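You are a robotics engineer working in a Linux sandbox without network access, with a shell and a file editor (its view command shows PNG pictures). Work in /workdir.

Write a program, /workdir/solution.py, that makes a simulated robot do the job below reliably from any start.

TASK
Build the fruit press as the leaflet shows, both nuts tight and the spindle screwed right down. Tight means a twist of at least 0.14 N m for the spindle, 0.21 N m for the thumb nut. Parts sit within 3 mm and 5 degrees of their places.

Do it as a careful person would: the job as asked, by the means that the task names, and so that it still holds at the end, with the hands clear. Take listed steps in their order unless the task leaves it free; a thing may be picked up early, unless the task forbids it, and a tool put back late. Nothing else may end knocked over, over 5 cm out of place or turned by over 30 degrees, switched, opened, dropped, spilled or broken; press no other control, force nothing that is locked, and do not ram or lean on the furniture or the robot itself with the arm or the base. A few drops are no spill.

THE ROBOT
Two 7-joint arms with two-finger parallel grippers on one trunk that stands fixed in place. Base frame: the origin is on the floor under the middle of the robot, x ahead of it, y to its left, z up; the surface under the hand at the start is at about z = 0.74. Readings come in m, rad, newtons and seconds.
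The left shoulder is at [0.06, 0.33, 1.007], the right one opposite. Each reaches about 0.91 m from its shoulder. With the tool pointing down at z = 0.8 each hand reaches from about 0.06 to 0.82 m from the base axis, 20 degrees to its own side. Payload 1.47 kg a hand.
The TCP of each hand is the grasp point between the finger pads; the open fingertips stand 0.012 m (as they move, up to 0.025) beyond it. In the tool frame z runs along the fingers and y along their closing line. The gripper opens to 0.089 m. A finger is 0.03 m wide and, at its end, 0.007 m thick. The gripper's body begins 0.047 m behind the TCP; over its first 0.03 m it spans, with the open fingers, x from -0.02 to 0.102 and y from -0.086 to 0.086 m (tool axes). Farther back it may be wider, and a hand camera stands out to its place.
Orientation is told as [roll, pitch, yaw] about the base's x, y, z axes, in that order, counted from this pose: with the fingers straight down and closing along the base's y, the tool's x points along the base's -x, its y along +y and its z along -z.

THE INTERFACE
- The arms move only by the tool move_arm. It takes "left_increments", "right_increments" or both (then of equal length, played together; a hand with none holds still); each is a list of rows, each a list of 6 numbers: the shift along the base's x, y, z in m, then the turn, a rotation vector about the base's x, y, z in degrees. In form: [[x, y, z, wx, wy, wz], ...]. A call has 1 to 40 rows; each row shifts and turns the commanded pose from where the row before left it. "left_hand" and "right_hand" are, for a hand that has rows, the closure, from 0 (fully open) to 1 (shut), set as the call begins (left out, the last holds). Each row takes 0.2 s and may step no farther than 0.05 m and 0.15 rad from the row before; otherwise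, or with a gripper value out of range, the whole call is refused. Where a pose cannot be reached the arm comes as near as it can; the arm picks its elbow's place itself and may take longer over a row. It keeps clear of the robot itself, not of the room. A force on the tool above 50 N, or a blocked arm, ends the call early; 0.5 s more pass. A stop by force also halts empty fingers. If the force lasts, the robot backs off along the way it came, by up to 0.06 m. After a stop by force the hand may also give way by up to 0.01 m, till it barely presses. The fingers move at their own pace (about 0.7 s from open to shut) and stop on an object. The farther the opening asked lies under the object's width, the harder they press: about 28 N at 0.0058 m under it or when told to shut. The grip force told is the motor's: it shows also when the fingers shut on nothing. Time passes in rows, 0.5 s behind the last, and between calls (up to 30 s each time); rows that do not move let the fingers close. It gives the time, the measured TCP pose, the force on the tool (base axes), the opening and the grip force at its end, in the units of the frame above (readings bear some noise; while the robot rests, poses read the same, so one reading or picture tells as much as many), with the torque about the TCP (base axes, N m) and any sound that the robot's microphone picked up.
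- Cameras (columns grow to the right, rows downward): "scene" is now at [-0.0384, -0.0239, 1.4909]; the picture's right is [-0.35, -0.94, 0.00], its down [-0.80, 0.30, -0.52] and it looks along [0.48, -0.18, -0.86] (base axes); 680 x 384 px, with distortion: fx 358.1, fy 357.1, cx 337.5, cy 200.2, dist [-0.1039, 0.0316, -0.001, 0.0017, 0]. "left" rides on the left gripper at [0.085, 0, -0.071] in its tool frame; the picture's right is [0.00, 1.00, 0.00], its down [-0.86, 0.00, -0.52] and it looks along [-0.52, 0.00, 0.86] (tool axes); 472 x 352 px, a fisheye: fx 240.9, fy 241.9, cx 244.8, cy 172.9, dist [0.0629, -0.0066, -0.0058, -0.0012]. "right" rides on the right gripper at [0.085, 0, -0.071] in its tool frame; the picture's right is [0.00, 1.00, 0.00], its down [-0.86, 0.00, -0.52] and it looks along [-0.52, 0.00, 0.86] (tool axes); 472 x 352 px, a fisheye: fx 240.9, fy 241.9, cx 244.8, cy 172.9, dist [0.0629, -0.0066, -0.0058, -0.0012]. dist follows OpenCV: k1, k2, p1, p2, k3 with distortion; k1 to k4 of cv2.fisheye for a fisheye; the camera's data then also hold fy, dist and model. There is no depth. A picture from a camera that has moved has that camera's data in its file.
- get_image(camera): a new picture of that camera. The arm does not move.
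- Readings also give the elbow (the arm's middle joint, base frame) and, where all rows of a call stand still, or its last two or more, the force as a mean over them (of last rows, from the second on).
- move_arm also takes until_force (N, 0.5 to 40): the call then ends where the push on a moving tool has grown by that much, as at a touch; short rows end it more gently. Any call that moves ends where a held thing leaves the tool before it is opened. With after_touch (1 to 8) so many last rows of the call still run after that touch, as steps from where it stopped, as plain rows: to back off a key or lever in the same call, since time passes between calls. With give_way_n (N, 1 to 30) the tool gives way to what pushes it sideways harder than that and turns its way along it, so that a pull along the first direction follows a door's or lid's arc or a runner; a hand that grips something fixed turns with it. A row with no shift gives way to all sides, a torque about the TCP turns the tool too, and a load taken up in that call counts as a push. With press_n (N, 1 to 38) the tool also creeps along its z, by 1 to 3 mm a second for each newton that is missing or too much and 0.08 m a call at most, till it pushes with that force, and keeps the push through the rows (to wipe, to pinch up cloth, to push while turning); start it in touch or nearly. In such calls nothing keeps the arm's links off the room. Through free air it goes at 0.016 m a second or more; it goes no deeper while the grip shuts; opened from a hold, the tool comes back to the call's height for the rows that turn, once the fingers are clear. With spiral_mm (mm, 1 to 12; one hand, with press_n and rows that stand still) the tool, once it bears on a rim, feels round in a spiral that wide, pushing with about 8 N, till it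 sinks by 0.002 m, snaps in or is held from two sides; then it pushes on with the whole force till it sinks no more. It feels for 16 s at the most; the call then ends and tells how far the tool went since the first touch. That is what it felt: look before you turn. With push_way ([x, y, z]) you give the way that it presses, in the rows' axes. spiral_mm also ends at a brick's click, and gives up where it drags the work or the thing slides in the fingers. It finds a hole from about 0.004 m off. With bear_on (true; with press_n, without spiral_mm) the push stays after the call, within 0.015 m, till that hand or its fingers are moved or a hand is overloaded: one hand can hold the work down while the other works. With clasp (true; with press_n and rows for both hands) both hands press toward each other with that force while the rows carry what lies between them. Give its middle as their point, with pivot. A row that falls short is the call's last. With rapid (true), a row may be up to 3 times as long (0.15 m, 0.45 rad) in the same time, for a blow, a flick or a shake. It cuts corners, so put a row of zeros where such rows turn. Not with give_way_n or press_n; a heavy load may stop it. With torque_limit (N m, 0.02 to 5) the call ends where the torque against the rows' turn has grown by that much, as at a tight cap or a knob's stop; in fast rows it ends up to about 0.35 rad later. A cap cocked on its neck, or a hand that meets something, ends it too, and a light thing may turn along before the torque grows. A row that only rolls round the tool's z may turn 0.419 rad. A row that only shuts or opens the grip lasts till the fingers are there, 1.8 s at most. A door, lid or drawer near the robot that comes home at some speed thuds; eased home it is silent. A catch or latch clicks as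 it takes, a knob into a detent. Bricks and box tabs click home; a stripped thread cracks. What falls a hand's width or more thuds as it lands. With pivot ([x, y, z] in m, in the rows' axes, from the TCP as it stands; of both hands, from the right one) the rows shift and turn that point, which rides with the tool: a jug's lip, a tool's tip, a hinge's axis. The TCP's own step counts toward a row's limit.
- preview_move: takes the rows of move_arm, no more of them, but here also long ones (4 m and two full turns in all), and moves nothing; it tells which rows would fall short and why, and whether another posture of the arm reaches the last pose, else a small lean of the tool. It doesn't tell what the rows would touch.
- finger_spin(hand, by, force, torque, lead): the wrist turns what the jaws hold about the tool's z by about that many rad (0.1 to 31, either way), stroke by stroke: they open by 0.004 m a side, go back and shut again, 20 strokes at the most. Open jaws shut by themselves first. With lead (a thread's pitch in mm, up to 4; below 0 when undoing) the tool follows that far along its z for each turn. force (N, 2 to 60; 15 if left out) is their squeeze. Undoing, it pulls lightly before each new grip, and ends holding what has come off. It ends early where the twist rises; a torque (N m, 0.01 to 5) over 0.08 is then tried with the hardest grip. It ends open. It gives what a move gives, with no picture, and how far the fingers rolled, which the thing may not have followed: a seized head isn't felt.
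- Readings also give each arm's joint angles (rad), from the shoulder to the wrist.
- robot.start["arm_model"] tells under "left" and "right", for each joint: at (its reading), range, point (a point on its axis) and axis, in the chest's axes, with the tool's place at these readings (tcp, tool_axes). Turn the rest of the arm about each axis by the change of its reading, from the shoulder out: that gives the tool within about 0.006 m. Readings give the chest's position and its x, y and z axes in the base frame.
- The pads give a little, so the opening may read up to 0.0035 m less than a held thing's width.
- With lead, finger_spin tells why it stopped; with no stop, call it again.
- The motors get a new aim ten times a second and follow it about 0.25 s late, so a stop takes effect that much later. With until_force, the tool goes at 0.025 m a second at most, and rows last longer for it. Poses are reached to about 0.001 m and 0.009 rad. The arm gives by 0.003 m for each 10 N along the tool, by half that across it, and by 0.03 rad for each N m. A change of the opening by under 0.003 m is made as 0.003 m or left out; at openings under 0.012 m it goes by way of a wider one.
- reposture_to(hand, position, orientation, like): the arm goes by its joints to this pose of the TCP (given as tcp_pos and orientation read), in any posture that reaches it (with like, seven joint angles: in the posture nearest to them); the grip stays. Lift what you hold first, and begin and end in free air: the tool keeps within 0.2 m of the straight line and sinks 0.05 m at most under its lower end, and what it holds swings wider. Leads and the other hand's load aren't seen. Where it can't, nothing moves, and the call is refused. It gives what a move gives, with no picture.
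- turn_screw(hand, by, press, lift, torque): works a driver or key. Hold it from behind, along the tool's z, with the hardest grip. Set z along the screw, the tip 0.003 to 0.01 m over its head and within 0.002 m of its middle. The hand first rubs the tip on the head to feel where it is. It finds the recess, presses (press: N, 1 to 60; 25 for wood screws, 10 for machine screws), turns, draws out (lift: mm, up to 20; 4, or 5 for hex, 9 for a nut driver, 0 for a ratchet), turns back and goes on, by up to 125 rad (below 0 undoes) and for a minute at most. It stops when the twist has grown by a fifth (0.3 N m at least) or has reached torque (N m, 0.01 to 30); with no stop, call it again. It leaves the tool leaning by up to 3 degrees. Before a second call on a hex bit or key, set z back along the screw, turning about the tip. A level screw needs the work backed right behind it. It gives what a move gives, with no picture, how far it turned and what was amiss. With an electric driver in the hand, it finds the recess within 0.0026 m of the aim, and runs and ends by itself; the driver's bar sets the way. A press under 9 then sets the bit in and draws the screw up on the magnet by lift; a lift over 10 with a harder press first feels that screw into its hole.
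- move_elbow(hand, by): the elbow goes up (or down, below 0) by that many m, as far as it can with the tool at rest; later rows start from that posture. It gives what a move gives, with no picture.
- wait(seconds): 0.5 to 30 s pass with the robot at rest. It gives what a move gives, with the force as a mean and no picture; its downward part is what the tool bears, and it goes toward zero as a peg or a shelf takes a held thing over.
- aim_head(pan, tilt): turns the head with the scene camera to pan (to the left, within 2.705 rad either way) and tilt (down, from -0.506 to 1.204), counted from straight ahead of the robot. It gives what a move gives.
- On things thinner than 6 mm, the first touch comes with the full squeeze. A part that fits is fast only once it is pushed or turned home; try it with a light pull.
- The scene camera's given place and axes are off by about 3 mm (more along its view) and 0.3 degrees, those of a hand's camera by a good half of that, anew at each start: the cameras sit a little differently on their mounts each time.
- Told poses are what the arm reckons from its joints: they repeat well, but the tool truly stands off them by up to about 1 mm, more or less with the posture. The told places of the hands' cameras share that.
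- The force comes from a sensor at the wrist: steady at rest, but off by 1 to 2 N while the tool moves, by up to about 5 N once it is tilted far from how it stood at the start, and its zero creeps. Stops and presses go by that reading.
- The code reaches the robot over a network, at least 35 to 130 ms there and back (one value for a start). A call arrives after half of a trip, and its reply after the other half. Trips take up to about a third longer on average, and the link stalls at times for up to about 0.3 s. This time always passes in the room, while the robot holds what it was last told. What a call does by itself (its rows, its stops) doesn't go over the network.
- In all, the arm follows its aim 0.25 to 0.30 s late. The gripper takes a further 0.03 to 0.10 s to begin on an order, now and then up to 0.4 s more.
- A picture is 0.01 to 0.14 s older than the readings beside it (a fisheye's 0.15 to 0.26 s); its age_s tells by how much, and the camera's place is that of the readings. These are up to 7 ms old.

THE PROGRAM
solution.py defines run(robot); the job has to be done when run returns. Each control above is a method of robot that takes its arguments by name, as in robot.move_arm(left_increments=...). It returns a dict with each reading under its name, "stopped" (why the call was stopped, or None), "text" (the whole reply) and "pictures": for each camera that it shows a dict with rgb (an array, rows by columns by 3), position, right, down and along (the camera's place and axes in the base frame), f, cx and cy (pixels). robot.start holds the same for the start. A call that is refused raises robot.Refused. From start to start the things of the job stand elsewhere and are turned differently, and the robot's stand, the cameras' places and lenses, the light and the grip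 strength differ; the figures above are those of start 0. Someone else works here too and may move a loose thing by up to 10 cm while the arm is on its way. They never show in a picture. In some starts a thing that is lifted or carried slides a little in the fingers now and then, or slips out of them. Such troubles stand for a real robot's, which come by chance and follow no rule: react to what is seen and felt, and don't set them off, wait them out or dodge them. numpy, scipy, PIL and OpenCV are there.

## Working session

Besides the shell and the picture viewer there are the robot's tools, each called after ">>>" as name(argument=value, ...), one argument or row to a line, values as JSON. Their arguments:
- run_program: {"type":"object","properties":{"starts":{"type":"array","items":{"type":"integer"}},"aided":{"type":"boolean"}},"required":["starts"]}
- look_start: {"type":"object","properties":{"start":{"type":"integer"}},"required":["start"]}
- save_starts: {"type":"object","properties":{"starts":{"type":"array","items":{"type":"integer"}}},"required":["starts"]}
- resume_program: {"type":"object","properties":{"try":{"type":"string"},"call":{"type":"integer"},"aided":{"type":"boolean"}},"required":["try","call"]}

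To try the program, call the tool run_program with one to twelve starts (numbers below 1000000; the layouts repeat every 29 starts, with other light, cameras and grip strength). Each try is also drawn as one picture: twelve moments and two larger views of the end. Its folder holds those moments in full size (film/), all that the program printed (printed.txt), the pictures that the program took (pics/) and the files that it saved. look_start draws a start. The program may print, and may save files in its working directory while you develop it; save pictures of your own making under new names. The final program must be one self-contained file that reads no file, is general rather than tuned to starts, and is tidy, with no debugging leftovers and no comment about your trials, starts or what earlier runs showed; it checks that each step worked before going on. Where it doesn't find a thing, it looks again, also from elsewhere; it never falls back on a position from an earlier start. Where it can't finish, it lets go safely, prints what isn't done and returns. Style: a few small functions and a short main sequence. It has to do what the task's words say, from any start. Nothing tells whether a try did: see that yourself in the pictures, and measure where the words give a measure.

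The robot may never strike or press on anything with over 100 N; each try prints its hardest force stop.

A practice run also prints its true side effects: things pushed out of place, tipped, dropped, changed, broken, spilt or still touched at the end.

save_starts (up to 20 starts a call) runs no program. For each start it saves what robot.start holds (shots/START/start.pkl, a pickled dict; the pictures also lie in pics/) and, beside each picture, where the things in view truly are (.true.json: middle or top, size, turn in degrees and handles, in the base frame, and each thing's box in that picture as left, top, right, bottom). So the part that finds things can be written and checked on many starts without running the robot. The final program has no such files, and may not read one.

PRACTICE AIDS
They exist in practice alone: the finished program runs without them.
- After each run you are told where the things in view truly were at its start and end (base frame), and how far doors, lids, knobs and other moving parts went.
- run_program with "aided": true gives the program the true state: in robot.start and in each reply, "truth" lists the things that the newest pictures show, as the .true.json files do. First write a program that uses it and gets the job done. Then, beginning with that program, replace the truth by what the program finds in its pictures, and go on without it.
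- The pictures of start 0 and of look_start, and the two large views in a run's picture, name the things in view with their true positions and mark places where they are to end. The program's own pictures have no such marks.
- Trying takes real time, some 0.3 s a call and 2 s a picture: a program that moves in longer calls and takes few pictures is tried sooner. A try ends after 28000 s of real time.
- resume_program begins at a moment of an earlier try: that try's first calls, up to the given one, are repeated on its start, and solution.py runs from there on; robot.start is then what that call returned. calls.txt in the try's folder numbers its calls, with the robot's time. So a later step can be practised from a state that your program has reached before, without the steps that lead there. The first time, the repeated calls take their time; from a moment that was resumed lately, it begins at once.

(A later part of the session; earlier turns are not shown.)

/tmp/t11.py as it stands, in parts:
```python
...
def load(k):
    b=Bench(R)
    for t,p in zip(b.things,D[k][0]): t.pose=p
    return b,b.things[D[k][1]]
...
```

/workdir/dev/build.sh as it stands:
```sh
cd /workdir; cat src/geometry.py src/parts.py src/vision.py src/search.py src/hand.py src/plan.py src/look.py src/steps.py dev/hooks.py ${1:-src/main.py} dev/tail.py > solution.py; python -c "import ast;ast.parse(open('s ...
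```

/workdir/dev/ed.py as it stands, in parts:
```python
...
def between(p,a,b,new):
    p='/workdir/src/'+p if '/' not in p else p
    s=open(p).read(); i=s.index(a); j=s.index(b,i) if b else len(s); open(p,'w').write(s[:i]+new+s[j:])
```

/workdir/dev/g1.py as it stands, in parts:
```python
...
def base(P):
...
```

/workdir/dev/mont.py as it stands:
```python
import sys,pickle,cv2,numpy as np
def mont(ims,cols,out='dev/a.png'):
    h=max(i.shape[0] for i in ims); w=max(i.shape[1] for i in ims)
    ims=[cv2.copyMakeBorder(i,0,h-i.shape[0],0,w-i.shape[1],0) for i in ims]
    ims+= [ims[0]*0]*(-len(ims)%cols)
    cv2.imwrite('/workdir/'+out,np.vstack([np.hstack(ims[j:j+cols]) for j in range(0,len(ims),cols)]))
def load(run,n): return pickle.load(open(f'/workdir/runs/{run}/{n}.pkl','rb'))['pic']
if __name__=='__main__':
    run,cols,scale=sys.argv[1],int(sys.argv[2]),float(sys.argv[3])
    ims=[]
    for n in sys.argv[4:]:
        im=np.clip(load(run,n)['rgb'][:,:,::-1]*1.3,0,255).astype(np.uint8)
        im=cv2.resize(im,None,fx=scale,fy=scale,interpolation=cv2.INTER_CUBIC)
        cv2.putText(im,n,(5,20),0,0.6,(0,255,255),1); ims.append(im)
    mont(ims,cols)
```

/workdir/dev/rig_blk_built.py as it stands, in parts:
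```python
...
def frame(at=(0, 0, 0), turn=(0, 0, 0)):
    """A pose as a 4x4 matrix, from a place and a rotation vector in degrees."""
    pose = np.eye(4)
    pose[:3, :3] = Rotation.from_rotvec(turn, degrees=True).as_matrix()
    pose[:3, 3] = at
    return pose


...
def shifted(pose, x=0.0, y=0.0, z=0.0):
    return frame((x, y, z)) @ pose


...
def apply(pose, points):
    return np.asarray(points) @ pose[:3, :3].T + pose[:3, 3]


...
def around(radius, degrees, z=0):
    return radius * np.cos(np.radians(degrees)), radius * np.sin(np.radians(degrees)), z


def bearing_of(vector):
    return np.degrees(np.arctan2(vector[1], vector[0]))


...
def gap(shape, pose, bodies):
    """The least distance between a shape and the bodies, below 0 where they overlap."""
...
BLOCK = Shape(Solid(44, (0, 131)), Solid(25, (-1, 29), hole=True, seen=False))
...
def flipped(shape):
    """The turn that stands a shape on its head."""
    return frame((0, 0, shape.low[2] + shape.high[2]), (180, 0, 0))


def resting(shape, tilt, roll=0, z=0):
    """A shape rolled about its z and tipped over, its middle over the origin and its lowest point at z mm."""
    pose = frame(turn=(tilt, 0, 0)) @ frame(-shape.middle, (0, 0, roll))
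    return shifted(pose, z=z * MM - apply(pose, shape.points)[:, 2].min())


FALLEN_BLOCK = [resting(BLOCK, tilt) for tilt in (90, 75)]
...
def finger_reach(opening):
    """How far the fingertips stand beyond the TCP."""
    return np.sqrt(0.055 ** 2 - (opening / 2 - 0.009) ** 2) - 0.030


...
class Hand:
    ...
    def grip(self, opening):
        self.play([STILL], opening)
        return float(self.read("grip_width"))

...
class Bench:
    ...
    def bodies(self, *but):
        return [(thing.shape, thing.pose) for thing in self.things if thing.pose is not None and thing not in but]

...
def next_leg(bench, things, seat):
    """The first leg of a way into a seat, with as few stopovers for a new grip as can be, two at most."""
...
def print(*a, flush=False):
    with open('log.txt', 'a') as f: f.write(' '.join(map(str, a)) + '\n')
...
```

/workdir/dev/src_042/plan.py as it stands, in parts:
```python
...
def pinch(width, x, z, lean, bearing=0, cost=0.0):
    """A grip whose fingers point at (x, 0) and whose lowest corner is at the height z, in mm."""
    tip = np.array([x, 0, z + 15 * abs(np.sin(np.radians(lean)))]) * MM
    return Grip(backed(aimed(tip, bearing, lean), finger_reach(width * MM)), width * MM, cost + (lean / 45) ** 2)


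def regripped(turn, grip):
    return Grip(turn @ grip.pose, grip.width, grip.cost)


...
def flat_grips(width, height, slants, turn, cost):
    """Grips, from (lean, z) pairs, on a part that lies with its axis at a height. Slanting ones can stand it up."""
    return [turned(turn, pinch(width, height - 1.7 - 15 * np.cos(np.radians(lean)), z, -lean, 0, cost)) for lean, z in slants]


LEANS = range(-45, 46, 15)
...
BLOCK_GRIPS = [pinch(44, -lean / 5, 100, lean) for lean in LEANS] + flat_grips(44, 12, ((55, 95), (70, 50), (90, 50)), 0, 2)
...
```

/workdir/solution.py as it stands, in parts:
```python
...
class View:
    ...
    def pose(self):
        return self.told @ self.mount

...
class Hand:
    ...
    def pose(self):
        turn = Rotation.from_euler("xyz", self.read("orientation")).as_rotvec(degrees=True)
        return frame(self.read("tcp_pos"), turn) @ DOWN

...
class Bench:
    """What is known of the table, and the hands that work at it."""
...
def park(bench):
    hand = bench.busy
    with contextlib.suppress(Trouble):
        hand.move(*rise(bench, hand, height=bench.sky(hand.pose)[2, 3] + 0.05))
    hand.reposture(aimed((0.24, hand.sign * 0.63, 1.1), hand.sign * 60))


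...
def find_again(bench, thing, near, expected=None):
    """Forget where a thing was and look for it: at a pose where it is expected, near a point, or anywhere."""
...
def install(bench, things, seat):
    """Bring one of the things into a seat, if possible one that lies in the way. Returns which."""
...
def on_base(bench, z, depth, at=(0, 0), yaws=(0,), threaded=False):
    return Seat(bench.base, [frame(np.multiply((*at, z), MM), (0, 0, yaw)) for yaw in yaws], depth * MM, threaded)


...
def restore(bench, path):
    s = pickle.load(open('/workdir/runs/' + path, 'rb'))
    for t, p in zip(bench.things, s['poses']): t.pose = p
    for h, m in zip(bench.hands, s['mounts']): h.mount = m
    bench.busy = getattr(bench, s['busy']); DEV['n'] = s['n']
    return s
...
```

```bash
cd /workdir; cat runs/044_start141/log.txt; cat runs/043_start141/printed.txt; wc -l runs/043_start141/calls.txt; cut -c1-170 runs/043_start141/calls.txt | sed -n 60,330p | grep -v get_image | awk 'NR%1==0' | head -150
```

```text
  16    22s found base 0.73+0.65 [ 400.77 -168.79  847.  ] t0 0.40+0.31 [ 420.97 -171.4   847.  ] t0
  30    43s calibrated right 0.72 [0.8  0.32 1.84] [-0.1  -0.05  0.38] [ 414.1 -170.5  739.7] [ 0.    0.   -0.51]
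  30    43s found rack 0.60+0.48 [523.5   85.62 748.5 ] t0 0.47+0.40 [533.71  52.6  748.5 ] t0
  30    43s found black hoop 0.97+0.56 [327.31 166.97 750.  ] t0 0.70+0.48 [ 458.71 -356.67  750.  ] t0
  30    43s found red hoop 1.09+0.65 [ 459.5  -356.97  750.  ] t0 0.42+0.24 [ 459.68 -373.91  750.  ] t0
  30    43s found crossbar 1.07+0.67 [ 258.63 -133.86  748.  ] t0 0.80+0.43 [ 263.69 -153.31  748.  ] t0
  30    43s found block 1.30+0.53 [ 621.73 -559.28  805.  ] t0 0.38+0.26 [ 211.06 -131.41  767.54] t95
  30    43s found plate 0.97+0.56 [ 431.02 -622.83  761.  ] t0 0.40+0.28 [ 301.42 -386.23  761.  ] t0
  30    43s found holder 0.77+0.62 [ 297.31 -388.16  755.  ] t0 0.42+0.33 [ 318.97 -387.33  755.  ] t0
  30    43s found thumb nut 1.32+0.80 [ 347.92 -523.94  749.  ] t0 1.27+0.77 [ 241.15 -586.8   749.  ] t0
  30    43s found thumb nut 1.27+0.77 [ 241.15 -586.8   749.  ] t0 1.01+0.54 [ 236.2  -587.82  749.  ] t180
  30    43s found spindle 1.01+0.63 [ 298.83 -387.57  785.89] t3 0.28+0.46 [153.46 339.57 752.31] t90
  30    43s SAVED survey
  32    77s found plate 1.02+0.59 [ 432.24 -623.98  761.  ] t0 0.28+0.21 [ 427.1  -596.24  761.  ] t0
  32    77s PLAN plate base [ 0.  0. 34.] r x0 z17 lean0 c0.0 tw-7/5 st0.40
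  35    90s hover plate 0.65 [ 0.44 -0.12  0.  ] [0. 0. 0.]
  38    94s gripped 0.56 24.10 [0.2 0.1 0.2]
  45   103s in hand plate 0.69 foot [-1.56  0.43 -1.26] [ 0.1   0.68 -0.03] TRUE [ 1.51  0.22 -0.51] tilt 0/0.9
  49   114s anchor 0.73 [ 0.05 -0.16  0.23] [0.   0.   0.05]
  54   121s mouth [-0.62  0.7  -8.36] [-0.1  -0.2  -0.09] [ 0.7  0.6 -0.5]
  55   123s touch [0.28 1.2  0.24] [ 0.7 -0.4  0.9] 24.10 1.51
  59   126s sits plate 0.82 [-0.35  1.05 -1.58] [-0.78  0.4  -0.14]
  59   126s SAVED plate
  63   133s found block 1.46+0.98 [ 623.57 -558.26  805.  ] t0 0.51+0.32 [ 614.61 -594.9   778.2 ] t76
  63   133s PLAN block base [ 0.  0. 48.] r x0 z100 lean0 c0.0 tw7/5 st0.54
  66   146s hover block 0.91 [0.11 0.68 0.  ] [0. 0. 0.]
  72   154s gripped 0.96 44.30 [0.6 0.  0.1]
  79   162s in hand block 0.82 foot [-0.62 -0.1   0.04] [-0.25  0.28 -0.06] TRUE [2.52 0.21 1.21] tilt 0/0.4
  83   172s anchor 0.76 [0.28 0.04 0.31] [0.   0.   0.03]
  88   179s mouth [ 0.41 -0.8  -8.15] [ 0.39 -0.38  0.2 ] [ 0.5  0.1 -1.8]
  89   182s touch [ 1.11  0.3  -0.25] [0.4 0.  0.5] 44.30 -0.29
  93   185s sits block 0.73 [-0.66 -0.38 -0.52] [-0.07 -0.14 -0.03]
  93   185s SAVED block
block: it has slipped out of the fingers
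block: it is not as it was left
block: it is not as it was left
block: it is lost
block: it is lost
block: it is lost
block: it is lost
block: it is lost
block: it is lost
Stopped at the step 'block': it is lost. Not done: block, staves, black hoop, setting the staves upright, red hoop, crossbar, first thumb nut, second thumb nut, spindle.
679 runs/043_start141/calls.txt
60 130.1 s move_arm
62 132.8 s move_arm
63 135.1 s reposture_to
64 137.1 s move_arm
66 145.7 s move_arm
67 149.5 s move_arm
69 150.9 s move_arm
70 151.9 s move_arm
71 152.9 s move_arm
72 154.8 s move_arm
73 156.3 s move_arm
74 158.4 s move_arm
75 160.6 s move_arm
77 169.2 s move_arm
79 172.2 s move_arm
81 176.0 s move_arm
83 187.5 s move_arm
85 192.3 s move_arm
87 197.6 s move_arm
89 201.6 s move_arm
90 209.4 s move_arm
92 210.8 s move_arm
93 211.8 s move_arm
94 212.9 s move_arm
95 214.7 s move_arm
96 216.4 s move_arm
97 219.7 s move_arm
98 226.3 s move_arm
100 227.5 s move_arm
102 228.8 s move_arm
104 231.5 s move_arm
105 237.7 s move_arm
106 239.2 s move_arm
108 240.7 s move_arm
109 241.7 s move_arm
110 242.8 s move_arm
111 243.8 s move_arm
112 246.0 s move_arm
113 248.5 s move_arm
114 249.5 s move_arm
115 250.9 s move_arm
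116 252.1 s move_arm
118 253.9 s move_arm
119 256.2 s reposture_to
120 257.5 s move_arm
122 260.5 s move_arm
124 264.2 s move_arm
126 268.0 s move_arm
128 270.9 s move_arm
130 274.7 s move_arm
132 279.3 s move_arm
134 288.4 s move_arm
136 291.0 s move_arm
138 294.9 s move_arm
140 303.9 s move_arm
142 308.1 s move_arm
144 312.5 s move_arm
146 316.7 s move_arm
147 326.1 s move_arm
149 327.3 s move_arm
150 328.4 s move_arm
151 330.2 s move_arm
152 331.8 s move_arm
153 335.0 s move_arm
154 342.6 s move_arm
156 343.8 s move_arm
158 345.8 s move_arm
160 348.2 s move_arm
161 354.5 s move_arm
162 355.9 s move_arm
164 357.5 s move_arm
165 358.6 s move_arm
166 359.6 s move_arm
167 360.6 s move_arm
168 363.1 s move_arm
169 365.3 s move_arm
170 366.3 s move_arm
171 367.5 s move_arm
172 368.8 s move_arm
174 372.6 s move_arm
176 375.5 s move_arm
178 379.3 s move_arm
180 383.1 s move_arm
182 386.8 s move_arm
184 390.6 s move_arm
186 395.1 s move_arm
188 404.2 s move_arm
190 407.1 s move_arm
192 410.8 s move_arm
194 422.4 s move_arm
196 424.4 s move_arm
198 427.3 s move_arm
200 429.5 s move_arm
202 432.2 s move_arm
204 434.4 s move_arm
206 461.8 s move_arm
208 470.8 s move_arm
210 473.5 s move_arm
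212 477.3 s move_arm
214 488.2 s move_arm
216 495.4 s move_arm
218 498.2 s move_arm
220 502.0 s move_arm
222 514.1 s move_arm
224 520.9 s move_arm
226 523.9 s move_arm
228 527.6 s move_arm
230 539.0 s move_arm
232 540.9 s move_arm
234 543.1 s move_arm
236 545.3 s move_arm
238 547.2 s move_arm
240 549.4 s move_arm
242 577.3 s move_arm
244 584.6 s move_arm
246 587.6 s move_arm
248 591.4 s move_arm
250 600.5 s move_arm
252 606.6 s move_arm
254 609.5 s move_arm
256 613.3 s move_arm
258 622.9 s move_arm
260 631.5 s move_arm
262 634.2 s move_arm
264 636.0 s move_arm
265 639.3 s reposture_to
266 640.5 s move_arm
268 651.5 s move_arm
270 659.7 s move_arm
272 662.5 s move_arm
274 666.3 s move_arm
276 678.0 s move_arm
278 680.0 s move_arm
280 681.8 s move_arm
281 683.6 s reposture_to
282 684.8 s move_arm
284 687.2 s move_arm
286 689.2 s move_arm
288 691.4 s move_arm
290 717.9 s move_arm
292 725.8 s move_arm
294 728.6 s move_arm
296 732.4 s move_arm
298 743.4 s move_arm
300 750.6 s move_arm
302 753.1 s move_arm
304 756.9 s move_arm
306 766.3 s move_arm
308 773.6 s move_arm
310 776.1 s move_arm
```

```bash
cd /workdir; cat dev/t_str.py dev/post.py dev/raw2.py; ls runs/043_start141 runs/043_start141/pics | head -40
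```

```text
def run(robot):
    bench = Bench(robot)
    restore(bench, 'PATH')
    bench.right.base = bench.base.pose
    bench.left.mount = None
    hand = bench.right
    def truth(tag):
        out = []
        b = np.r_[np.round((bench.base.pose[:2, 3] - (0.415, -0.12)) / 0.05) * 0.05 + (0.415, -0.12), 0.74]
        for t in hand.latest["truth"]:
            c = np.array(t["centre"]) - b
            if t["name"] == "stave": out.append((round(bearing_of(c) / 30) % 12 * 30, '%.1f/%d' % (np.hypot(*c[:2]) * 1000 - 55, t["tilt"])))
            if "hoop" in t["name"] and c[2] > 0.03: out.append((400, t["name"] + str((c * 1000).round(1))))
        log(tag, *('%d:%s' % o for o in sorted(out)))
    look_at(bench, hand, apply(bench.base.pose, (0, 0, 0.14))); truth("before")
    straighten(bench)
    truth("after")
    for angle in EXTRA:
        press_outward(bench, angle)
        look_at(bench, hand, apply(bench.base.pose, (0, 0, 0.14))); truth("extra")
    mount(bench, bench.red_hoop, on_base(bench, 126, 18))
    look_at(bench, hand, apply(bench.base.pose, (0, 0, 0.14))); truth("red")
    park(bench)
"""usage: post.py rundir : calibrates offline from the run's pictures and prints the staves' lean in pictures near the press"""
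from common import *
from PIL import Image
CAM=np.eye(4); CAM[:3,3]=(0.085,0,-0.071); a=np.radians(31); CAM[:3,:3]=np.array([(0,1,0),(-np.cos(a),0,-np.sin(a)),(-np.sin(a),0,np.cos(a))]).T
def views_of(d,side='right'):
    out=[]
    for f in sorted(glob.glob(f'{d}/pics/*_{side}.json'),key=lambda f:int(os.path.basename(f).split('_')[0]))[1:]:
        p=json.load(open(f)); p['rgb']=np.array(Image.open(f[:-4]+'png').convert('RGB'))
        told=frame(p['position']); told[:3,:3]=Rotation.from_matrix(np.array([p[n] for n in ('right','down','along')]).T).as_matrix()
        v=View(p,np.eye(4),[(gripper(FULL_OPENING),told@inverse(CAM))]); v.n=int(os.path.basename(f).split('_')[0]); out.append(v)
    return out
class R: start={}
def setup(d):
    V=views_of(d); b=Bench(R)
    pose=sightings(b,b.base,V[:6])[0][1]; views=V[6:12]
    pose = shifted(pose, z=TABLE_Z - pose[2, 3])
    for _ in range(2):
        mount, guess = views[0].mount, pose
        values, match = adjust(views, BASE, lambda view, v: (nudged(guess, v, guess), view.told @ nudged(mount, v[6:], np.eye(4))),
                               (5, 5, 0.7, 0, 0, 2, 2, 2, 3, 0.3, 0.3, 0.3), [], np.zeros(12), (6, 4, 3, 2, 1.5, 1.5))
        pose, mount = nudged(guess, values, guess), nudged(mount, values[6:], np.eye(4))
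        for view in V: view.mount = mount
    b.base.pose=pose
    for s,a in zip(b.staves,range(0,360,30)): s.pose=pose@frame(around(55*MM,a,34*MM),(0,0,a+90))
    b.block.pose=shifted(pose,z=0.048)
    return V,b,match
if __name__=='__main__':
    d=sys.argv[1]; V,b,m=setup(d); print(d,m,b.base.pose[:3,3],yaw(b.base.pose))
    ims=[]
    for v in V[-int(sys.argv[2]):]:
        c=apply(b.base.pose,(0,0,0.14))
        if np.linalg.norm(v.pose[:3,3]-c)<0.3 and v.inside(v.project(c[None]),40)[0]:
            lo=v.project(apply(b.base.pose,[around(0.075,a,z) for a in range(0,360,30) for z in (0.1,0.15)]))
            box=np.r_[np.maximum(lo.min(0),0),np.minimum(lo.max(0),(472,352))].astype(int)
            ims.append(draw(v,[],box=box,size=300,name=str(v.n)))
    mont(ims[:20],5)
"""usage: raw2.py rundir cols scale n... | lo-hi : raw pictures of a tidy run"""
import sys,glob,os,cv2,numpy as np
from mont import mont
d,cols,scale=sys.argv[1],int(sys.argv[2]),float(sys.argv[3])
P={int(os.path.basename(f).split('_')[0]):f for f in glob.glob(f'/workdir/runs/{d}/pics/*.png')}
sel=[]
for a in sys.argv[4:]:
    lo,_,hi=a.partition('-'); sel+=[n for n in sorted(P) if int(lo)<=n<=int(hi or lo)]
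ims=[]
for n in sel:
    im=cv2.resize(np.clip(cv2.imread(P[n])*1.3,0,255).astype(np.uint8),None,fx=scale,fy=scale,interpolation=cv2.INTER_AREA if scale<1 else cv2.INTER_CUBIC)
    cv2.putText(im,os.path.basename(P[n])[:-4],(3,14),0,0.5,(0,255,255),1); ims.append(im)
mont(ims,cols)
runs/043_start141:
calls.txt
film
film.png
pics
printed.txt
solution.py

runs/043_start141/pics:
000_left.json
000_left.png
000_right.json
000_right.png
000_scene.json
000_scene.png
008_right.json
008_right.png
010_right.json
010_right.png
013_right.json
013_right.png
015_right.json
015_right.png
017_right.json
017_right.png
020_right.json
020_right.png
022_right.json
022_right.png
025_right.json
025_right.png
027_right.json
027_right.png
032_right.json
032_right.png
035_right.json
035_right.png
037_right.json
037_right.png
040_right.json
```

```bash
cd /workdir; cat > dev/t_blk2.py <<'EOF'


def run(robot):
    bench = Bench(robot)
    restore(bench, '044_start141/state_plate.pkl')
    bench.right.base = bench.base.pose
    bench.left.mount = None
    find_again(bench, bench.block, bench.right.pose[:3, 3])
    install(bench, [bench.block], on_base(bench, 48, 28))
    park(bench)
EOF
sh dev/build.sh dev/t_blk2.py && grep -c "state_plate" solution.py; cd dev; python raw2.py 043_start141 6 0.5 68-125
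```

```text
1
```

View /workdir/dev/a.png

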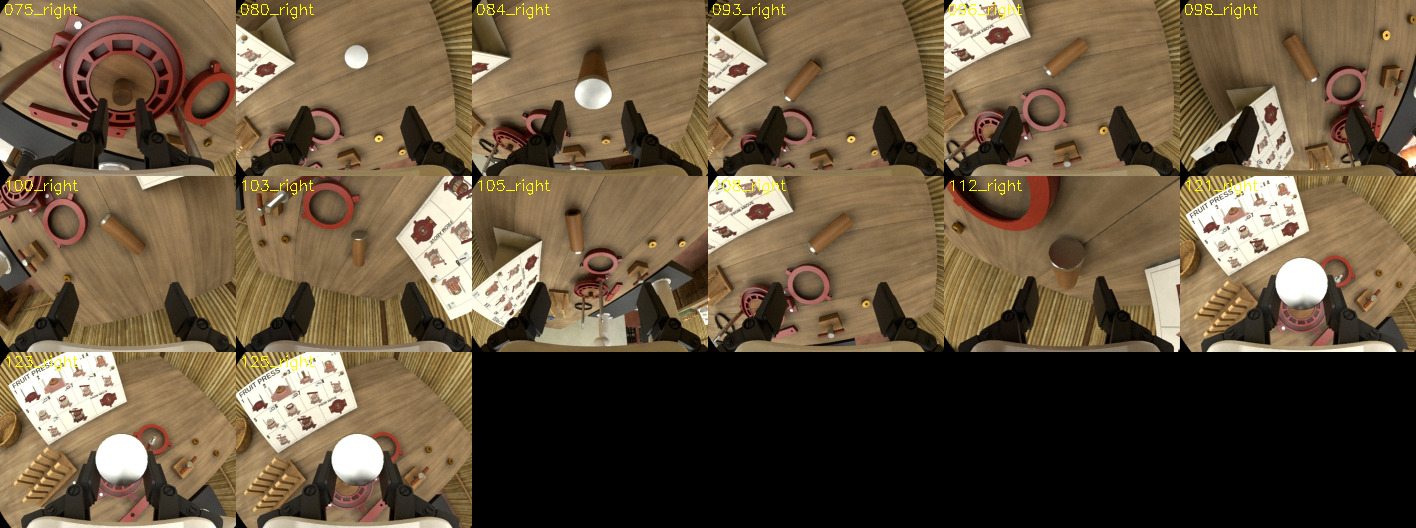

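>>> resume_program(
  try="043_start141",
  call=75,
  aided=true,
)

```text
start 141: the program ran to its end; ended at 565 s after 161 calls; force stops 0; side effects: none; picture: runs/045_start141/film.png
truly, at the start (base frame, m): stave middle [0.472, 0.124, 0.801], turned -73.0 degrees; stave middle [0.551, 0.113, 0.801], turned -73.0 degrees; stave middle [0.502, 0.027, 0.801], turned -73.0 degrees; stave middle [0.571, 0.048, 0.801], turned -73.0 degrees; stave middle [0.531, 0.178, 0.801], turned -73.0 degrees; stave middle [0.492, 0.059, 0.801], turned -73.0 degrees; stave middle [0.581, 0.015, 0.801], turned -73.0 degrees; stave middle [0.512, -0.006, 0.801], turned -73.0 degrees; stave middle [0.541, 0.145, 0.801], turned -73.0 degrees; stave middle [0.462, 0.157, 0.801], turned -73.0 degrees; stave middle [0.561, 0.08, 0.801], turned -73.0 degrees; stave middle [0.482, 0.092, 0.801], turned -73.0 degrees; black hoop middle [0.326, 0.166, 0.749], turned -77.0 degrees; red top hoop middle [0.461, -0.357, 0.75], turned 42.0 degrees; pressing plate middle [0.434, -0.623, 0.761], turned -165.0 degrees; pressing block middle [0.626, -0.557, 0.806], turned -52.0 degrees
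truly, at the end (base frame, m): stave middle [0.472, 0.124, 0.801], turned -73.0 degrees; stave middle [0.551, 0.113, 0.801], turned -73.0 degrees; stave middle [0.502, 0.027, 0.801], turned -73.0 degrees; stave middle [0.571, 0.048, 0.801], turned -73.0 degrees; stave middle [0.531, 0.178, 0.801], turned -73.0 degrees; stave middle [0.492, 0.059, 0.801], turned -73.0 degrees; stave middle [0.581, 0.015, 0.801], turned -73.0 degrees; stave middle [0.512, -0.006, 0.801], turned -73.0 degrees; stave middle [0.541, 0.145, 0.801], turned -73.0 degrees; stave middle [0.462, 0.157, 0.801], turned -73.0 degrees; stave middle [0.561, 0.08, 0.801], turned -73.0 degrees; stave middle [0.482, 0.092, 0.801], turned -73.0 degrees; black hoop middle [0.326, 0.166, 0.749], turned -77.0 degrees; red top hoop middle [0.461, -0.357, 0.75], turned 42.0 degrees; pressing plate middle [0.414, -0.17, 0.795], turned -90.0 degrees; pressing block middle [0.415, -0.169, 0.854], turned -116.0 degrees
```

```bash
cd /workdir; cat runs/045_start141/log.txt | cut -c1-220
```

```text
  61   162s found block 0.78+0.69 [ 599.03 -461.25  768.67] t84 0.66+0.65 [ 599.37 -468.12  776.73] t77
  67   177s found block 0.77+0.75 [ 595.92 -458.71  762.9 ] t91 0.59+0.40 [ 594.86 -458.66  772.78] t80
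  71   192s socket 0.31 0.85
  71   192s PLAN block base [ 0.  0. 48.] r x2 z95 lean-55 c3.5 tw111/-83 st0.43
  76   210s hover block 0.71 [-0.24 -0.56 -0.  ] [-0.5  -0.27  0.03]
  79   214s gripped 1.02 45.40 [ 0.5  0.9 -0.9]
  86   227s in hand block 0.88 foot [-8.7   2.83 -2.28] [ 1.55  3.55 -0.43] TRUE [37.15 -2.39 14.06] tilt 33/3.9
  90   237s anchor 0.67 [-0.06  1.76  0.16] [ 0.    0.   -0.02]
  95   244s mouth [ 0.41 -0.38 -7.96] [-0.04  0.04  0.03] [ 0.1 -0.6 -2.5]
  96   247s touch [ 0.11 -0.18 -4.76] [-0.3 -0.8 -2.5] 45.40 -3.23
 100   251s sits block 0.25 [ 2.08 -1.32  1.78] [-0.54 -0.47 -0.01]
 108   263s sits block 0.22 [ 2.54 -1.03  2.11] [-0.45 -0.64 -0.01]
block: it is not as it was left
 114   273s lies at block 0.22 [-0.04  1.36 -2.54] [0.26 0.82 0.22]
 116   278s found block 0.37+0.48 [410.19   9.93 765.67] t93 0.55+0.28 [ 198.49 -263.33  805.  ] t0
 124   296s found block 0.40+0.57 [ 635.81 -168.87  764.77] t92 0.32+0.35 [ 622.25 -176.14  778.29] t75
 136   318s found block 0.63+0.53 [ 637.2  -159.22  763.05] t89 0.50+0.37 [ 638.35 -159.86  778.81] t75
 138   345s found block 0.67+0.80 [ 636.03 -157.36  764.01] t88 0.61+0.61 [ 635.3  -157.73  775.76] t77
 144   360s found block 0.75+0.76 [ 635.59 -158.33  763.4 ] t89 0.63+0.49 [ 635.64 -157.88  772.69] t80
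 148   377s socket 0.85 0.31
 148   377s PLAN block table [ 564.08 -430.45  762.  ] r x2 z10 lean55 c3.5 tw-64/85 st0.50
 153   422s hover block 0.62 [ 0.4   1.41 -0.01] [1.08 0.4  0.65]
 158   428s gripped 0.77 43.90 [ 1.1 -1.4  1. ]
 163   452s set down [-0.08  1.02  0.19] [ 0.5  1.  -0.5]
 166   454s sits block 0.33 [0.07 2.93 0.33] [ 0.33 -0.21 -2.69]
 172   465s sits block 0.28 [0.51 2.64 0.55] [-0.43  0.13 -1.42]
block: it is not as it was left
 174   469s found block 0.75+0.81 [ 557.29 -493.18  762.77] t90 0.62+0.52 [ 558.32 -492.77  789.45] t63
 180   484s found block 0.77+0.76 [ 557.66 -492.63  762.82] t89 0.61+0.57 [ 558.2  -493.32  774.56] t78
 186   502s socket 0.89 0.38
 186   502s PLAN block base [ 0.  0. 48.] r x-6 z100 lean30 c0.4 tw122/5 st0.60
 191   518s hover block 0.75 [ 0.48 -0.25 -0.  ] [-0.51  0.02  0.01]
 197   526s gripped 1.22 44.30 [ 0.9 -2.7  1. ]
 204   538s in hand block 0.79 foot [-1.51 -0.99 -0.06] [-0.77 -0.23  0.05] TRUE [1.4  0.23 0.17] tilt 1/0.8
 208   547s anchor 0.71 [ 0.35 -0.46  0.09] [0.   0.   0.14]
 213   554s mouth [-0.43 -0.29 -8.06] [0.08 0.2  0.28] [ 1.5  0.6 -2.2]
 214   557s touch [0.87 0.31 1.04] [ 0.9  1.  -0.1] 44.30 1.08
 218   560s sits block 0.79 [-0.7  -0.52  0.28] [-0.15 -0.11 -0.08]
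```

```bash
cd /workdir; cat runs/*/log.txt | grep "PLAN block" | sed -E 's/.*PLAN block ([a-z]+) \[.*\] (.*) tw.*/\1 \2/' | sort | uniq -c | sort -rn; cat dev/falls2.py; cat dev/common.py; cat dev/falls.py | head -60
```

```text
     84 base r x0 z100 lean0 c0.0
     16 base r x3 z100 lean-15 c0.1
      3 base r x-3 z100 lean15 c0.1
      2 table r x2 z10 lean55 c3.5
      2 base r x-9 z100 lean45 c1.0
      2 base r x-6 z100 lean30 c0.4
      1 base r x2 z95 lean-55 c3.5
      1 base l x9 z100 lean-45 c1.0
      1 base l x-9 z100 lean45 c1.0
import glob,pickle,re,numpy as np,os
np.set_printoptions(precision=0,suppress=True)
for d in sorted(glob.glob('/workdir/runs/0[23]*')):
    if not os.path.exists(d+'/log.txt') or not os.path.exists(d+'/state_survey.pkl'): continue
    base=pickle.load(open(d+'/state_survey.pkl','rb'))['poses'][1][:3,3]
    L=open(d+'/log.txt').read().split('\n')
    for i,l in enumerate(L):
        if re.match('[a-z ]+: ',l) and not l.startswith('stave') and ('slipped' in l or 'left the tool' in l):
            prev=[x for x in L[:i] if re.match(r' *\d+ ',x)][-1].split()
            nxt=[x for x in L[i:] if ' found ' in x or 'lies at' in x or 'PLAN' in x]
            k=next((j for j,x in enumerate(nxt) if 'PLAN' in x),len(nxt))
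            if not k: continue
            x=nxt[k-1]; m=re.search(r'\[(.*?)\] t(\d+)',x)
            tr=open(d+'/trace.txt').read().split('\n'); n=int(prev[0])
            j=next((j for j in range(n,len(tr)) if 'left the tool' in tr[j]),None)
            at=np.array(eval(re.search(r'-> (\[.*?\])',tr[j]).group(1)))*1000-base*1000 if j else None
            p=np.array(m.group(1).split(),float)-base*1000 if m else None
            print(d[-11:],l.split(':')[0],'after',prev[2],'+%d calls'%(j+1-n) if j else '','hand',at,'->',(p,'r%.0f'%np.hypot(*p[:2]),'t'+m.group(2)) if m else x[11:60])
import sys,pickle,json,glob,time
sys.path.insert(0,'/workdir/dev')
from mont import mont,load
import os
for f in ['geometry','parts','vision','search','hand','plan','look','steps']:
    if os.path.exists(f'/workdir/src/{f}.py'): exec(compile(open(f'/workdir/src/{f}.py').read(),f'/workdir/src/{f}.py','exec'))
np.set_printoptions(precision=4,suppress=True,linewidth=170)
def start(i): return pickle.load(open(f'/workdir/shots/{i}/start.pkl','rb'))
def truth(i):
    th={}
    for c in ['scene','left','right']:
        for t in json.load(open(f'/workdir/shots/{i}/pics/000_{c}.true.json'))['things']: th[(t['name'],tuple(t['centre']))]=t
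    return list(th.values())
def yaw(T): return np.degrees(np.arctan2(T[1,0],T[0,0]))
def draw(v,things,others=(),pad=14,step=2*MM,box=None,size=None,scale=3,name='',full=False,gain=1.3):
    pts=[v.project(apply(pose,v.outline(shape,pose,[*others,*[t for t in things if t[1] is not pose]],step)[0])) for shape,pose in things]
    pts=np.vstack(pts) if pts else np.zeros((0,2))
    h,w=v.image.shape[:2]
    if len(pts)==0 or full: lo,hi=np.array([0,0]),np.array([w,h])
    else: lo=np.maximum(pts.min(0)-pad,0).astype(int); hi=np.minimum(pts.max(0)+pad,(w,h)).astype(int)
    if box is not None: lo,hi=np.array(box[:2]),np.array(box[2:])
    if size: scale=size/max(hi-lo)
    im=np.clip(v.lens['rgb'][lo[1]:hi[1],lo[0]:hi[0],::-1]*float(gain),0,255).astype(np.uint8)
    im=cv2.resize(im,None,fx=scale,fy=scale,interpolation=cv2.INTER_CUBIC)
    for p in (pts-lo+.5)*scale-.5: cv2.circle(im,tuple(np.round(p*16).astype(int)),10 if scale>1.5 else 4,(0,255,0),-1,cv2.LINE_AA,4)
    cv2.putText(im,name,(3,14),0,0.5,(0,255,255),1)
    return im
def survey_views(s):
    d=glob.glob(f'/workdir/runs/*_start{s}/survey.pkl')[0]
    return [View(pic,np.eye(4),[(gripper(FULL_OPENING),tool)]) for pic,tool,j in pickle.load(open(d,'rb'))]
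def log(*a): pass
import glob,pickle,re,numpy as np,os
np.set_printoptions(precision=0,suppress=True)
for d in sorted(glob.glob('/workdir/runs/0[23]*')):
    if not os.path.exists(d+'/log.txt') or not os.path.exists(d+'/state_survey.pkl'): continue
    base=pickle.load(open(d+'/state_survey.pkl','rb'))['poses'][1][:3,3]
    L=open(d+'/log.txt').read().split('\n')
    for i,l in enumerate(L):
        if l.startswith('stave: ') and ('slipped' in l or 'left the tool' in l):
            prev=[x for x in L[:i] if re.match(r' *\d+ ',x)][-1].split()
            nxt=[x for x in L[i:] if ' found stave' in x or 'lies at' in x or 'PLAN' in x]
            k=next((j for j,x in enumerate(nxt) if 'PLAN' in x),len(nxt))
            if not k: continue
            x=nxt[k-1]; m=re.search(r'\[(.*?)\] t(\d+)',x)
            tr=open(d+'/trace.txt').read().split('\n'); n=int(prev[0])
            j=next((j for j in range(n,len(tr)) if 'left the tool' in tr[j]),None)
            at=np.array(eval(re.search(r'-> (\[.*?\])',tr[j]).group(1)))*1000-base*1000 if j else None
            p=np.array(m.group(1).split(),float)-base*1000 if m else None
            print(d[-11:],'after',prev[2],'+%d calls'%(j+1-n) if j else '','hand',at,'->',(p,'r%.0f'%np.hypot(*p[:2]),'t'+m.group(2)) if m else x[11:60])
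```

```bash
cd /workdir; cat dev/lost.py | head -50; ls runs/*/state_plate.pkl | wc -l; cat dev/ed.py; cat dev/m_drop.py | head -60
```

```text
import sys; sys.path.insert(0,'/workdir/dev')
from fits import *
def log(*a): pass
def desc(p): return ''
class R: start={}
def cases(name,runs='025*'):
    for d in sorted(glob.glob('/workdir/runs/'+runs)):
        for f in sorted(glob.glob(d+'/state_drop*.pkl'),key=lambda f:int(f.split('drop')[1][:-4])):
            s=pickle.load(open(f,'rb')); b=Bench(R)
            for t,p in zip(b.things,s['poses']): t.pose=p
            th=b.things[s['index']]
            if name not in th.name: continue
            run=os.path.basename(d); V=[getview(run,n) for n in s['views']]
            T={}
            for n in s['views']:
                for t in pickle.load(open(f'{d}/v/{n}.pkl','rb'))['truth']:
                    if name in t['name'] and all(np.linalg.norm(np.subtract(c,t['centre']))>0.003 for c in T): T[tuple(t['centre'])]=t
            known=[(t.pose@t.middle)[:3,3] for t in b.things if t.pose is not None and t.name==th.name]
            new=[t for c,t in T.items() if all(np.linalg.norm(np.array(c)-k)>0.005 for k in known)]
            yield run[4:]+':'+f.split('drop')[1][:-4],b,th,V,s,new
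def fold(t): return min(t,180-t)
def judge(th,pose,new):
    c=(pose@th.middle)[:3,3]; tl=180-tilt_of(pose)
    if not new: return 999,0,None
    t=min(new,key=lambda t:np.linalg.norm(c-t['centre']))
    return np.linalg.norm(c-t['centre'])*1000,abs(fold(tl)-fold(t.get('tilt',0))),t
93
def sub(p,a,b):
    p='/workdir/src/'+p if '/' not in p else p
    s=open(p).read(); assert s.count(a)==1,(p,a,s.count(a)); open(p,'w').write(s.replace(a,b))
def between(p,a,b,new):
    p='/workdir/src/'+p if '/' not in p else p
    s=open(p).read(); i=s.index(a); j=s.index(b,i) if b else len(s); open(p,'w').write(s[:i]+new+s[j:])

def drop(bench, things, seat, rng, tag):
    plan = choose(bench, things, seat) or detour(bench, things, seat)
    if plan is None: return log('no plan', things[0].name)
    hand, thing = plan.hand, plan.thing
    log("PLAN", thing.name, plan.seat.anchor.name, plan.place[:3, 3] / MM, desc(plan))
    if hand.mount is None: calibrate(bench, hand)
    change = hover(bench, plan)
    close_on(hand, change @ plan.pick, plan.grip)
    old = thing.pose
    thing.pose = None
    share = rng.uniform(0.2, 1.35)
    top = change @ plan.lift[-1]
    dz = (top - hand.pose)[2, 3] * min(1, share)
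    way = (plan.goal - old)[:3, 3] * (1, 1, 0); way /= np.linalg.norm(way)
    hand.move(*[change @ p for p in plan.lift if (p - plan.pick)[2, 3] <= dz + 1e-3][-1:], pace=0.6)
    tilt = rng.normal(size=2) * rng.choice([1, 4]) * (dz > 0.05)
    hand.move(shifted(hand.pose, *(way * max(0, share - 1) * 0.25)) @ frame(turn=(*tilt, 0)), pace=0.6)
    near = hand.pose[:3, 3] * (1, 1, 0) + (0, 0, TABLE_Z)
    hand.grip(plan.grip.loose + 0.002)
    hand.call('wait', seconds=1.0)
    views = look_around(bench, bench.right, near + (0, 0, 0.03)) + [look_at(bench, bench.right, near)]
    save(bench, f'drop{tag}', views=[v.n for v in views], near=near, old=old, index=bench.things.index(thing), dz=dz, tilt=tilt, share=share)
    T = {tuple(t['centre']): t for v in views for t in pickle.load(open(f'v/{v.n}.pkl', 'rb'))['truth'] if thing.name.split()[-1] in t['name']}
    known = [(t.pose @ t.middle)[:3, 3] for t in bench.things if t.pose is not None and t.name == thing.name] + DEV.setdefault('lost', [])
    new = [t for c, t in T.items() if all(np.linalg.norm(np.array(c) - k) > 0.008 for k in known)]
    log('DROPPED', thing.name, 'dz %.0f share %.2f tilt %.1f' % (dz * 1000, share, np.hypot(*tilt)), [(t['name'], t['centre'], t['yaw'], t.get('tilt')) for t in new])
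    for t in new:
        if thing.shape is STAVE and t.get('tilt', 0) < 2 and thing.pose is None:
            thing.pose = frame(t['centre'], (0, 0, t['yaw'])) @ inverse(thing.middle)
        elif thing.shape is STAVE: DEV['lost'].append(np.array(t['centre']))
    return thing


def run(robot):
    bench = Bench(robot)
    rng = np.random.default_rng(int(abs(robot.start['right_tcp_pos'][0]) * 1e6) + int(robot.start['pictures']['scene']['rgb'].sum()))
    survey(bench)
    save(bench, "survey")
    locate(bench, bench.rack, bench.rack.pose[:3, 3])
    loose = list(bench.staves)
    jobs = [([bench.block], on_base(bench, 48, 28)), ([bench.plate], on_base(bench, 34, 16))] + [(loose, on_base(bench, 34, 16, around(55, 180)[:2], [270]))] * 7
    jobs += [([bench.nuts[0]], on_base(bench, 208, 6, (0, -100))), ([bench.nuts[1]], on_base(bench, 208, 6, (0, 100))), ([bench.bar], on_base(bench, 184, 30, yaws=[90])),
             ([bench.black_hoop], on_base(bench, 50, 94)), ([bench.red_hoop], on_base(bench, 126, 18))]
    for n, (things, seat) in enumerate(jobs):
        try:
            thing = drop(bench, things, seat, rng, n)
            if thing in loose: loose.remove(thing)
        except Trouble as t:
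            log('TROUBLE', t); bench.mishaps = [1]
            if things is loose: loose[:] = [s for s in loose if s.pose is not None]; loose.remove(max(loose, key=lambda s: np.linalg.norm(s.pose[:3, 3] - bench.right.shoulder)))
            bench.busy.grip(0.04)
```

```bash
cd /workdir/dev; cat > pb.py <<'EOF'
"""offline: plans for a fallen block. usage: pb.py n [rim]"""
from common import *
import collections
class R: start={}
def lean_of(g): return np.degrees(np.arctan2(-g.pose[2,0], -g.pose[2,2]))
def name(p):
    tip=apply(p.grip.pose,(0,0,finger_reach(p.grip.width)))*1000
    return '%s:%s l%.0f z%.0f'%(p.hand.side[0], 'seat' if p.seat.depth else 'stand' if p.place[2,2]>0.9 else 'lay', lean_of(p.grip), tip[2])
files=[f for f in sorted(glob.glob('/workdir/runs/03[0-6]*/state_plate.pkl'))]
rng=np.random.default_rng(1); tally=collections.Counter()
for i in range(int(sys.argv[1])):
    s=pickle.load(open(files[i%len(files)],'rb')); b=Bench(R)
    for t,p in zip(b.things,s['poses']): t.pose=p
    b.busy=b.right; home=b.block.pose[:3,3]; base=b.base.pose[:3,3]
    while True:
        if len(sys.argv)>2:
            a=rng.uniform(0,360); pose=frame(base+around(rng.uniform(0.03,0.12),a),(0,0,a+90+rng.choice([0,180])+rng.normal()*25))@resting(BLOCK,rng.choice([60,70,80,90]))
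            z=next((z for z in np.arange(0,0.06,0.002) if gap(BLOCK,shifted(pose,z=z),b.bodies(b.block))>0),None)
            if z is None: continue
            pose=shifted(pose,z=z); break
        at=home+(base-home)*rng.uniform(0,1)+np.r_[rng.normal(size=2)*0.07,0]
        pose=frame(at,(0,0,rng.uniform(0,360)))@FALLEN_BLOCK[0]
        if gap(BLOCK,pose,b.bodies(b.block))>0 and at[0]>0.2: break
    b.block.pose=pose; seat=on_base(b,48,28); legs=[]; t0=time.time()
    try:
        for _ in range(4):
            p=next_leg(b,[b.block],seat); legs.append(name(p)); b.busy=p.hand
            if p.seat is seat: break
            b.block.pose=p.goal
    except Trouble as t: legs.append('NONE')
    tally[' | '.join(l[2:] for l in legs)]+=1
    print(i,((pose@b.block.middle)[:3,3]*1000).round(),'yaw %.0f'%bearing_of(pose[:3,2]),legs,'%.0fs'%(time.time()-t0),flush=True)
for k,v in tally.most_common(): print(v,k)
EOF
(timeout 500 python pb.py 60 > pb_a.txt &  timeout 500 python pb.py 40 rim > pb_b.txt; wait); grep -v "yaw" pb_a.txt; echo; grep -v yaw pb_b.txt; grep NONE pb_a.txt
```

```text
14 seat l-55 z107
10 seat l30 z108
7 seat l-45 z111
6 seat l45 z111
3 lay l125 z23 | seat l45 z111
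3 lay l-70 z64 | seat l45 z111
3 lay l-70 z64 | seat l30 z108
3 lay l-135 z19 | seat l-45 z111
2 lay l-90 z65 | seat l30 z108
2 lay l125 z23 | seat l30 z108
2 lay l110 z66 | seat l30 z108
1 lay l-135 z19 | seat l-55 z107
1 lay l-135 z19 | seat l30 z108
1 lay l-135 z19 | seat l45 z111
1 lay l90 z65 | seat l30 z108
1 lay l125 z23 | seat l-45 z111

10 seat l30 z108
7 seat l15 z104
6 seat l-15 z104
5 seat l-30 z107
4 seat l-45 z111
4 seat l45 z111
4 seat l-55 z107
```

```bash
cd /workdir/dev; python - <<'EOF'
from ed import *
between('plan.py','BLOCK_GRIPS = [pinch(44','STAVE_GRIPS = [stave_grip','''BLOCK_GRIPS = [pinch(44, -9, 50, 45, cost=-0.5), pinch(44, -9, 50, 55, cost=-0.5), *flat_grips(44, 18, ((70, 50), (90, 50)), 0, 0)]
BLOCK_GRIPS += [regripped(flipped(BLOCK), grip) for grip in BLOCK_GRIPS] + [pinch(44, -lean / 5, 100, lean) for lean in LEANS if lean > -30]
''')
EOF
(timeout 500 python pb.py 60 > pb_a.txt &  timeout 500 python pb.py 40 rim > pb_b.txt; wait); grep -v "yaw" pb_a.txt; echo; grep -v yaw pb_b.txt; grep NONE pb_a.txt pb_b.txt
```

```text
12 seat l45 z61
8 seat l15 z104
7 seat l30 z108
6 seat l-15 z104
4 seat l55 z62
1 lay l-125 z68 | seat l45 z61
1 lay l-70 z64 | seat l45 z61
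1 seat l45 z111
pb_a.txt:2 [ 729. -762.  762.] yaw -149 ['NONE'] 35s
pb_a.txt:4 [ 734. -663.  762.] yaw 45 ['NONE'] 35s
pb_a.txt:6 [ 513. -451.  762.] yaw 3 ['NONE'] 47s
pb_a.txt:31 [ 688. -828.  762.] yaw 23 ['NONE'] 31s
pb_a.txt:52 [ 278. -317.  761.] yaw -41 ['NONE'] 36s
```

```bash
cd /workdir/dev; grep -n "BLOCK_GRIPS" ../src/plan.py; cat pb_a.txt; ps aux | grep pb.py | head -3
```

```text
66:BLOCK_GRIPS = [pinch(44, -9, 50, 45, cost=-0.5), pinch(44, -9, 50, 55, cost=-0.5), *flat_grips(44, 18, ((70, 50), (90, 50)), 0, 0)]
67:BLOCK_GRIPS += [regripped(flipped(BLOCK), grip) for grip in BLOCK_GRIPS] + [pinch(44, -lean / 5, 100, lean) for lean in LEANS if lean > -30]
142:        self.block = Thing("block", BLOCK, STEEL, 15, BLOCK_GRIPS, [UPRIGHT, *FALLEN_BLOCK])
0 [ 445. -548.  762.] yaw 4 ['r:seat l45 z61'] 1s
1 [ 610. -231.  761.] yaw -76 ['r:seat l45 z61'] 0s
2 [ 729. -762.  762.] yaw -149 ['NONE'] 35s
3 [ 586. -631.  762.] yaw -151 ['r:seat l45 z61'] 0s
4 [ 734. -663.  762.] yaw 45 ['NONE'] 35s
5 [ 510. -529.  762.] yaw -52 ['r:seat l45 z61'] 0s
6 [ 513. -451.  762.] yaw 3 ['NONE'] 47s
7 [ 250. -409.  762.] yaw 16 ['r:seat l55 z62'] 2s
8 [ 545. -512.  761.] yaw -15 ['r:lay l-125 z68', 'r:seat l45 z61'] 7s
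9 [ 633. -537.  762.] yaw -160 ['r:seat l45 z61'] 0s
10 [ 541. -521.  761.] yaw -44 ['r:lay l-125 z68', 'r:seat l45 z61'] 10s
11 [ 344. -630.  762.] yaw -21 ['r:lay l-135 z69', 'r:seat l45 z61'] 13s
12 [ 427. -532.  762.] yaw -56 ['r:lay l-135 z69', 'r:seat l45 z61'] 17s
13 [ 285. -491.  762.] yaw -34 ['r:lay l-70 z64', 'r:seat l45 z61'] 16s
14 [ 622. -509.  762.] yaw -12 ['r:lay l-125 z68', 'r:seat l45 z61'] 7s
15 [240. -82. 762.] yaw -49 ['r:seat l45 z61'] 1s
16 [ 316. -354.  761.] yaw -81 ['r:seat l45 z61'] 2s
17 [ 216. -402.  761.] yaw 90 ['r:seat l45 z61'] 3s
18 [ 544. -485.  762.] yaw 133 ['r:seat l45 z61'] 0s
19 [ 593. -632.  762.] yaw -65 ['r:lay l-135 z69', 'r:seat l45 z61'] 7s
20 [ 564. -656.  762.] yaw -160 ['r:seat l45 z61'] 0s
21 [ 556. -565.  762.] yaw -26 ['r:lay l-135 z69', 'r:seat l45 z61'] 4s
22 [ 588. -312.  761.] yaw 88 ['r:lay l-135 z69', 'r:seat l45 z61'] 30s
23 [ 363. -387.  762.] yaw -13 ['r:lay l-90 z65', 'r:seat l45 z61'] 19s
24 [ 371. -580.  762.] yaw -117 ['r:seat l45 z61'] 1s
25 [ 376. -473.  762.] yaw -41 ['r:lay l-125 z68', 'r:seat l45 z61'] 22s
26 [ 750. -553.  762.] yaw -33 ['r:lay l-135 z69', 'l:seat l45 z61'] 9s
27 [ 623. -392.  761.] yaw 5 ['r:lay l-90 z65', 'r:seat l45 z61'] 6s
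28 [ 761. -300.  762.] yaw 165 ['r:lay l90 z65', 'r:seat l30 z108'] 14s
29 [ 332. -673.  762.] yaw -129 ['r:lay l-125 z68', 'r:seat l45 z61'] 19s
30 [ 584. -160.  762.] yaw 62 ['r:seat l55 z62'] 1s
31 [ 688. -828.  762.] yaw 23 ['NONE'] 31s
32 [ 581. -289.  761.] yaw 157 ['r:seat l55 z62'] 2s
33 [ 234. -281.  761.] yaw -173 ['r:lay l110 z66', 'r:seat l45 z61'] 2s
34 [ 673. -616.  762.] yaw 112 ['r:seat l55 z62'] 1s
35 [ 543. -283.  761.] yaw -113 ['r:lay l-125 z68', 'r:seat l45 z61'] 24s
36 [ 594. -425.  762.] yaw -89 ['r:seat l45 z61'] 0s
37 [ 536. -565.  762.] yaw -48 ['r:lay l-125 z68', 'r:seat l45 z61'] 11s
38 [ 703. -633.  762.] yaw -114 ['r:lay l90 z65', 'r:seat l55 z62'] 17s
39 [ 556. -589.  762.] yaw -2 ['r:lay l-135 z69', 'r:seat l45 z61'] 6s
40 [ 740. -660.  762.] yaw 14 ['r:lay l-135 z69', 'r:seat l30 z108'] 6s
41 [ 483. -499.  762.] yaw -136 ['r:seat l30 z108'] 1s
42 [ 488. -522.  762.] yaw 106 ['r:seat l45 z61'] 0s
43 [ 357. -527.  762.] yaw 166 ['r:seat l45 z61'] 1s
44 [ 714. -630.  762.] yaw -162 ['r:seat l30 z108'] 0s
45 [ 552. -238.  761.] yaw -148 ['r:lay l110 z66', 'r:seat l45 z61'] 27s
46 [ 487. -561.  762.] yaw 128 ['r:seat l45 z61'] 0s
47 [ 313. -557.  762.] yaw 152 ['r:seat l55 z62'] 1s
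48 [ 511. -579.  762.] yaw -142 ['r:seat l45 z61'] 0s
49 [ 281. -292.  762.] yaw 97 ['r:seat l45 z61'] 1s
50 [ 608. -608.  762.] yaw 77 ['r:seat l45 z61'] 0s
51 [ 458. -688.  762.] yaw 94 ['r:seat l45 z61'] 0s
52 [ 278. -317.  761.] yaw -41 ['NONE'] 36s
53 [ 380. -456.  761.] yaw 126 ['r:seat l45 z61'] 2s
54 [ 362. -448.  762.] yaw -124 ['r:seat l45 z61'] 1s
agent    14376  0.0  0.0   4320  2656 ?        S    02:44   0:00 grep pb.py
```

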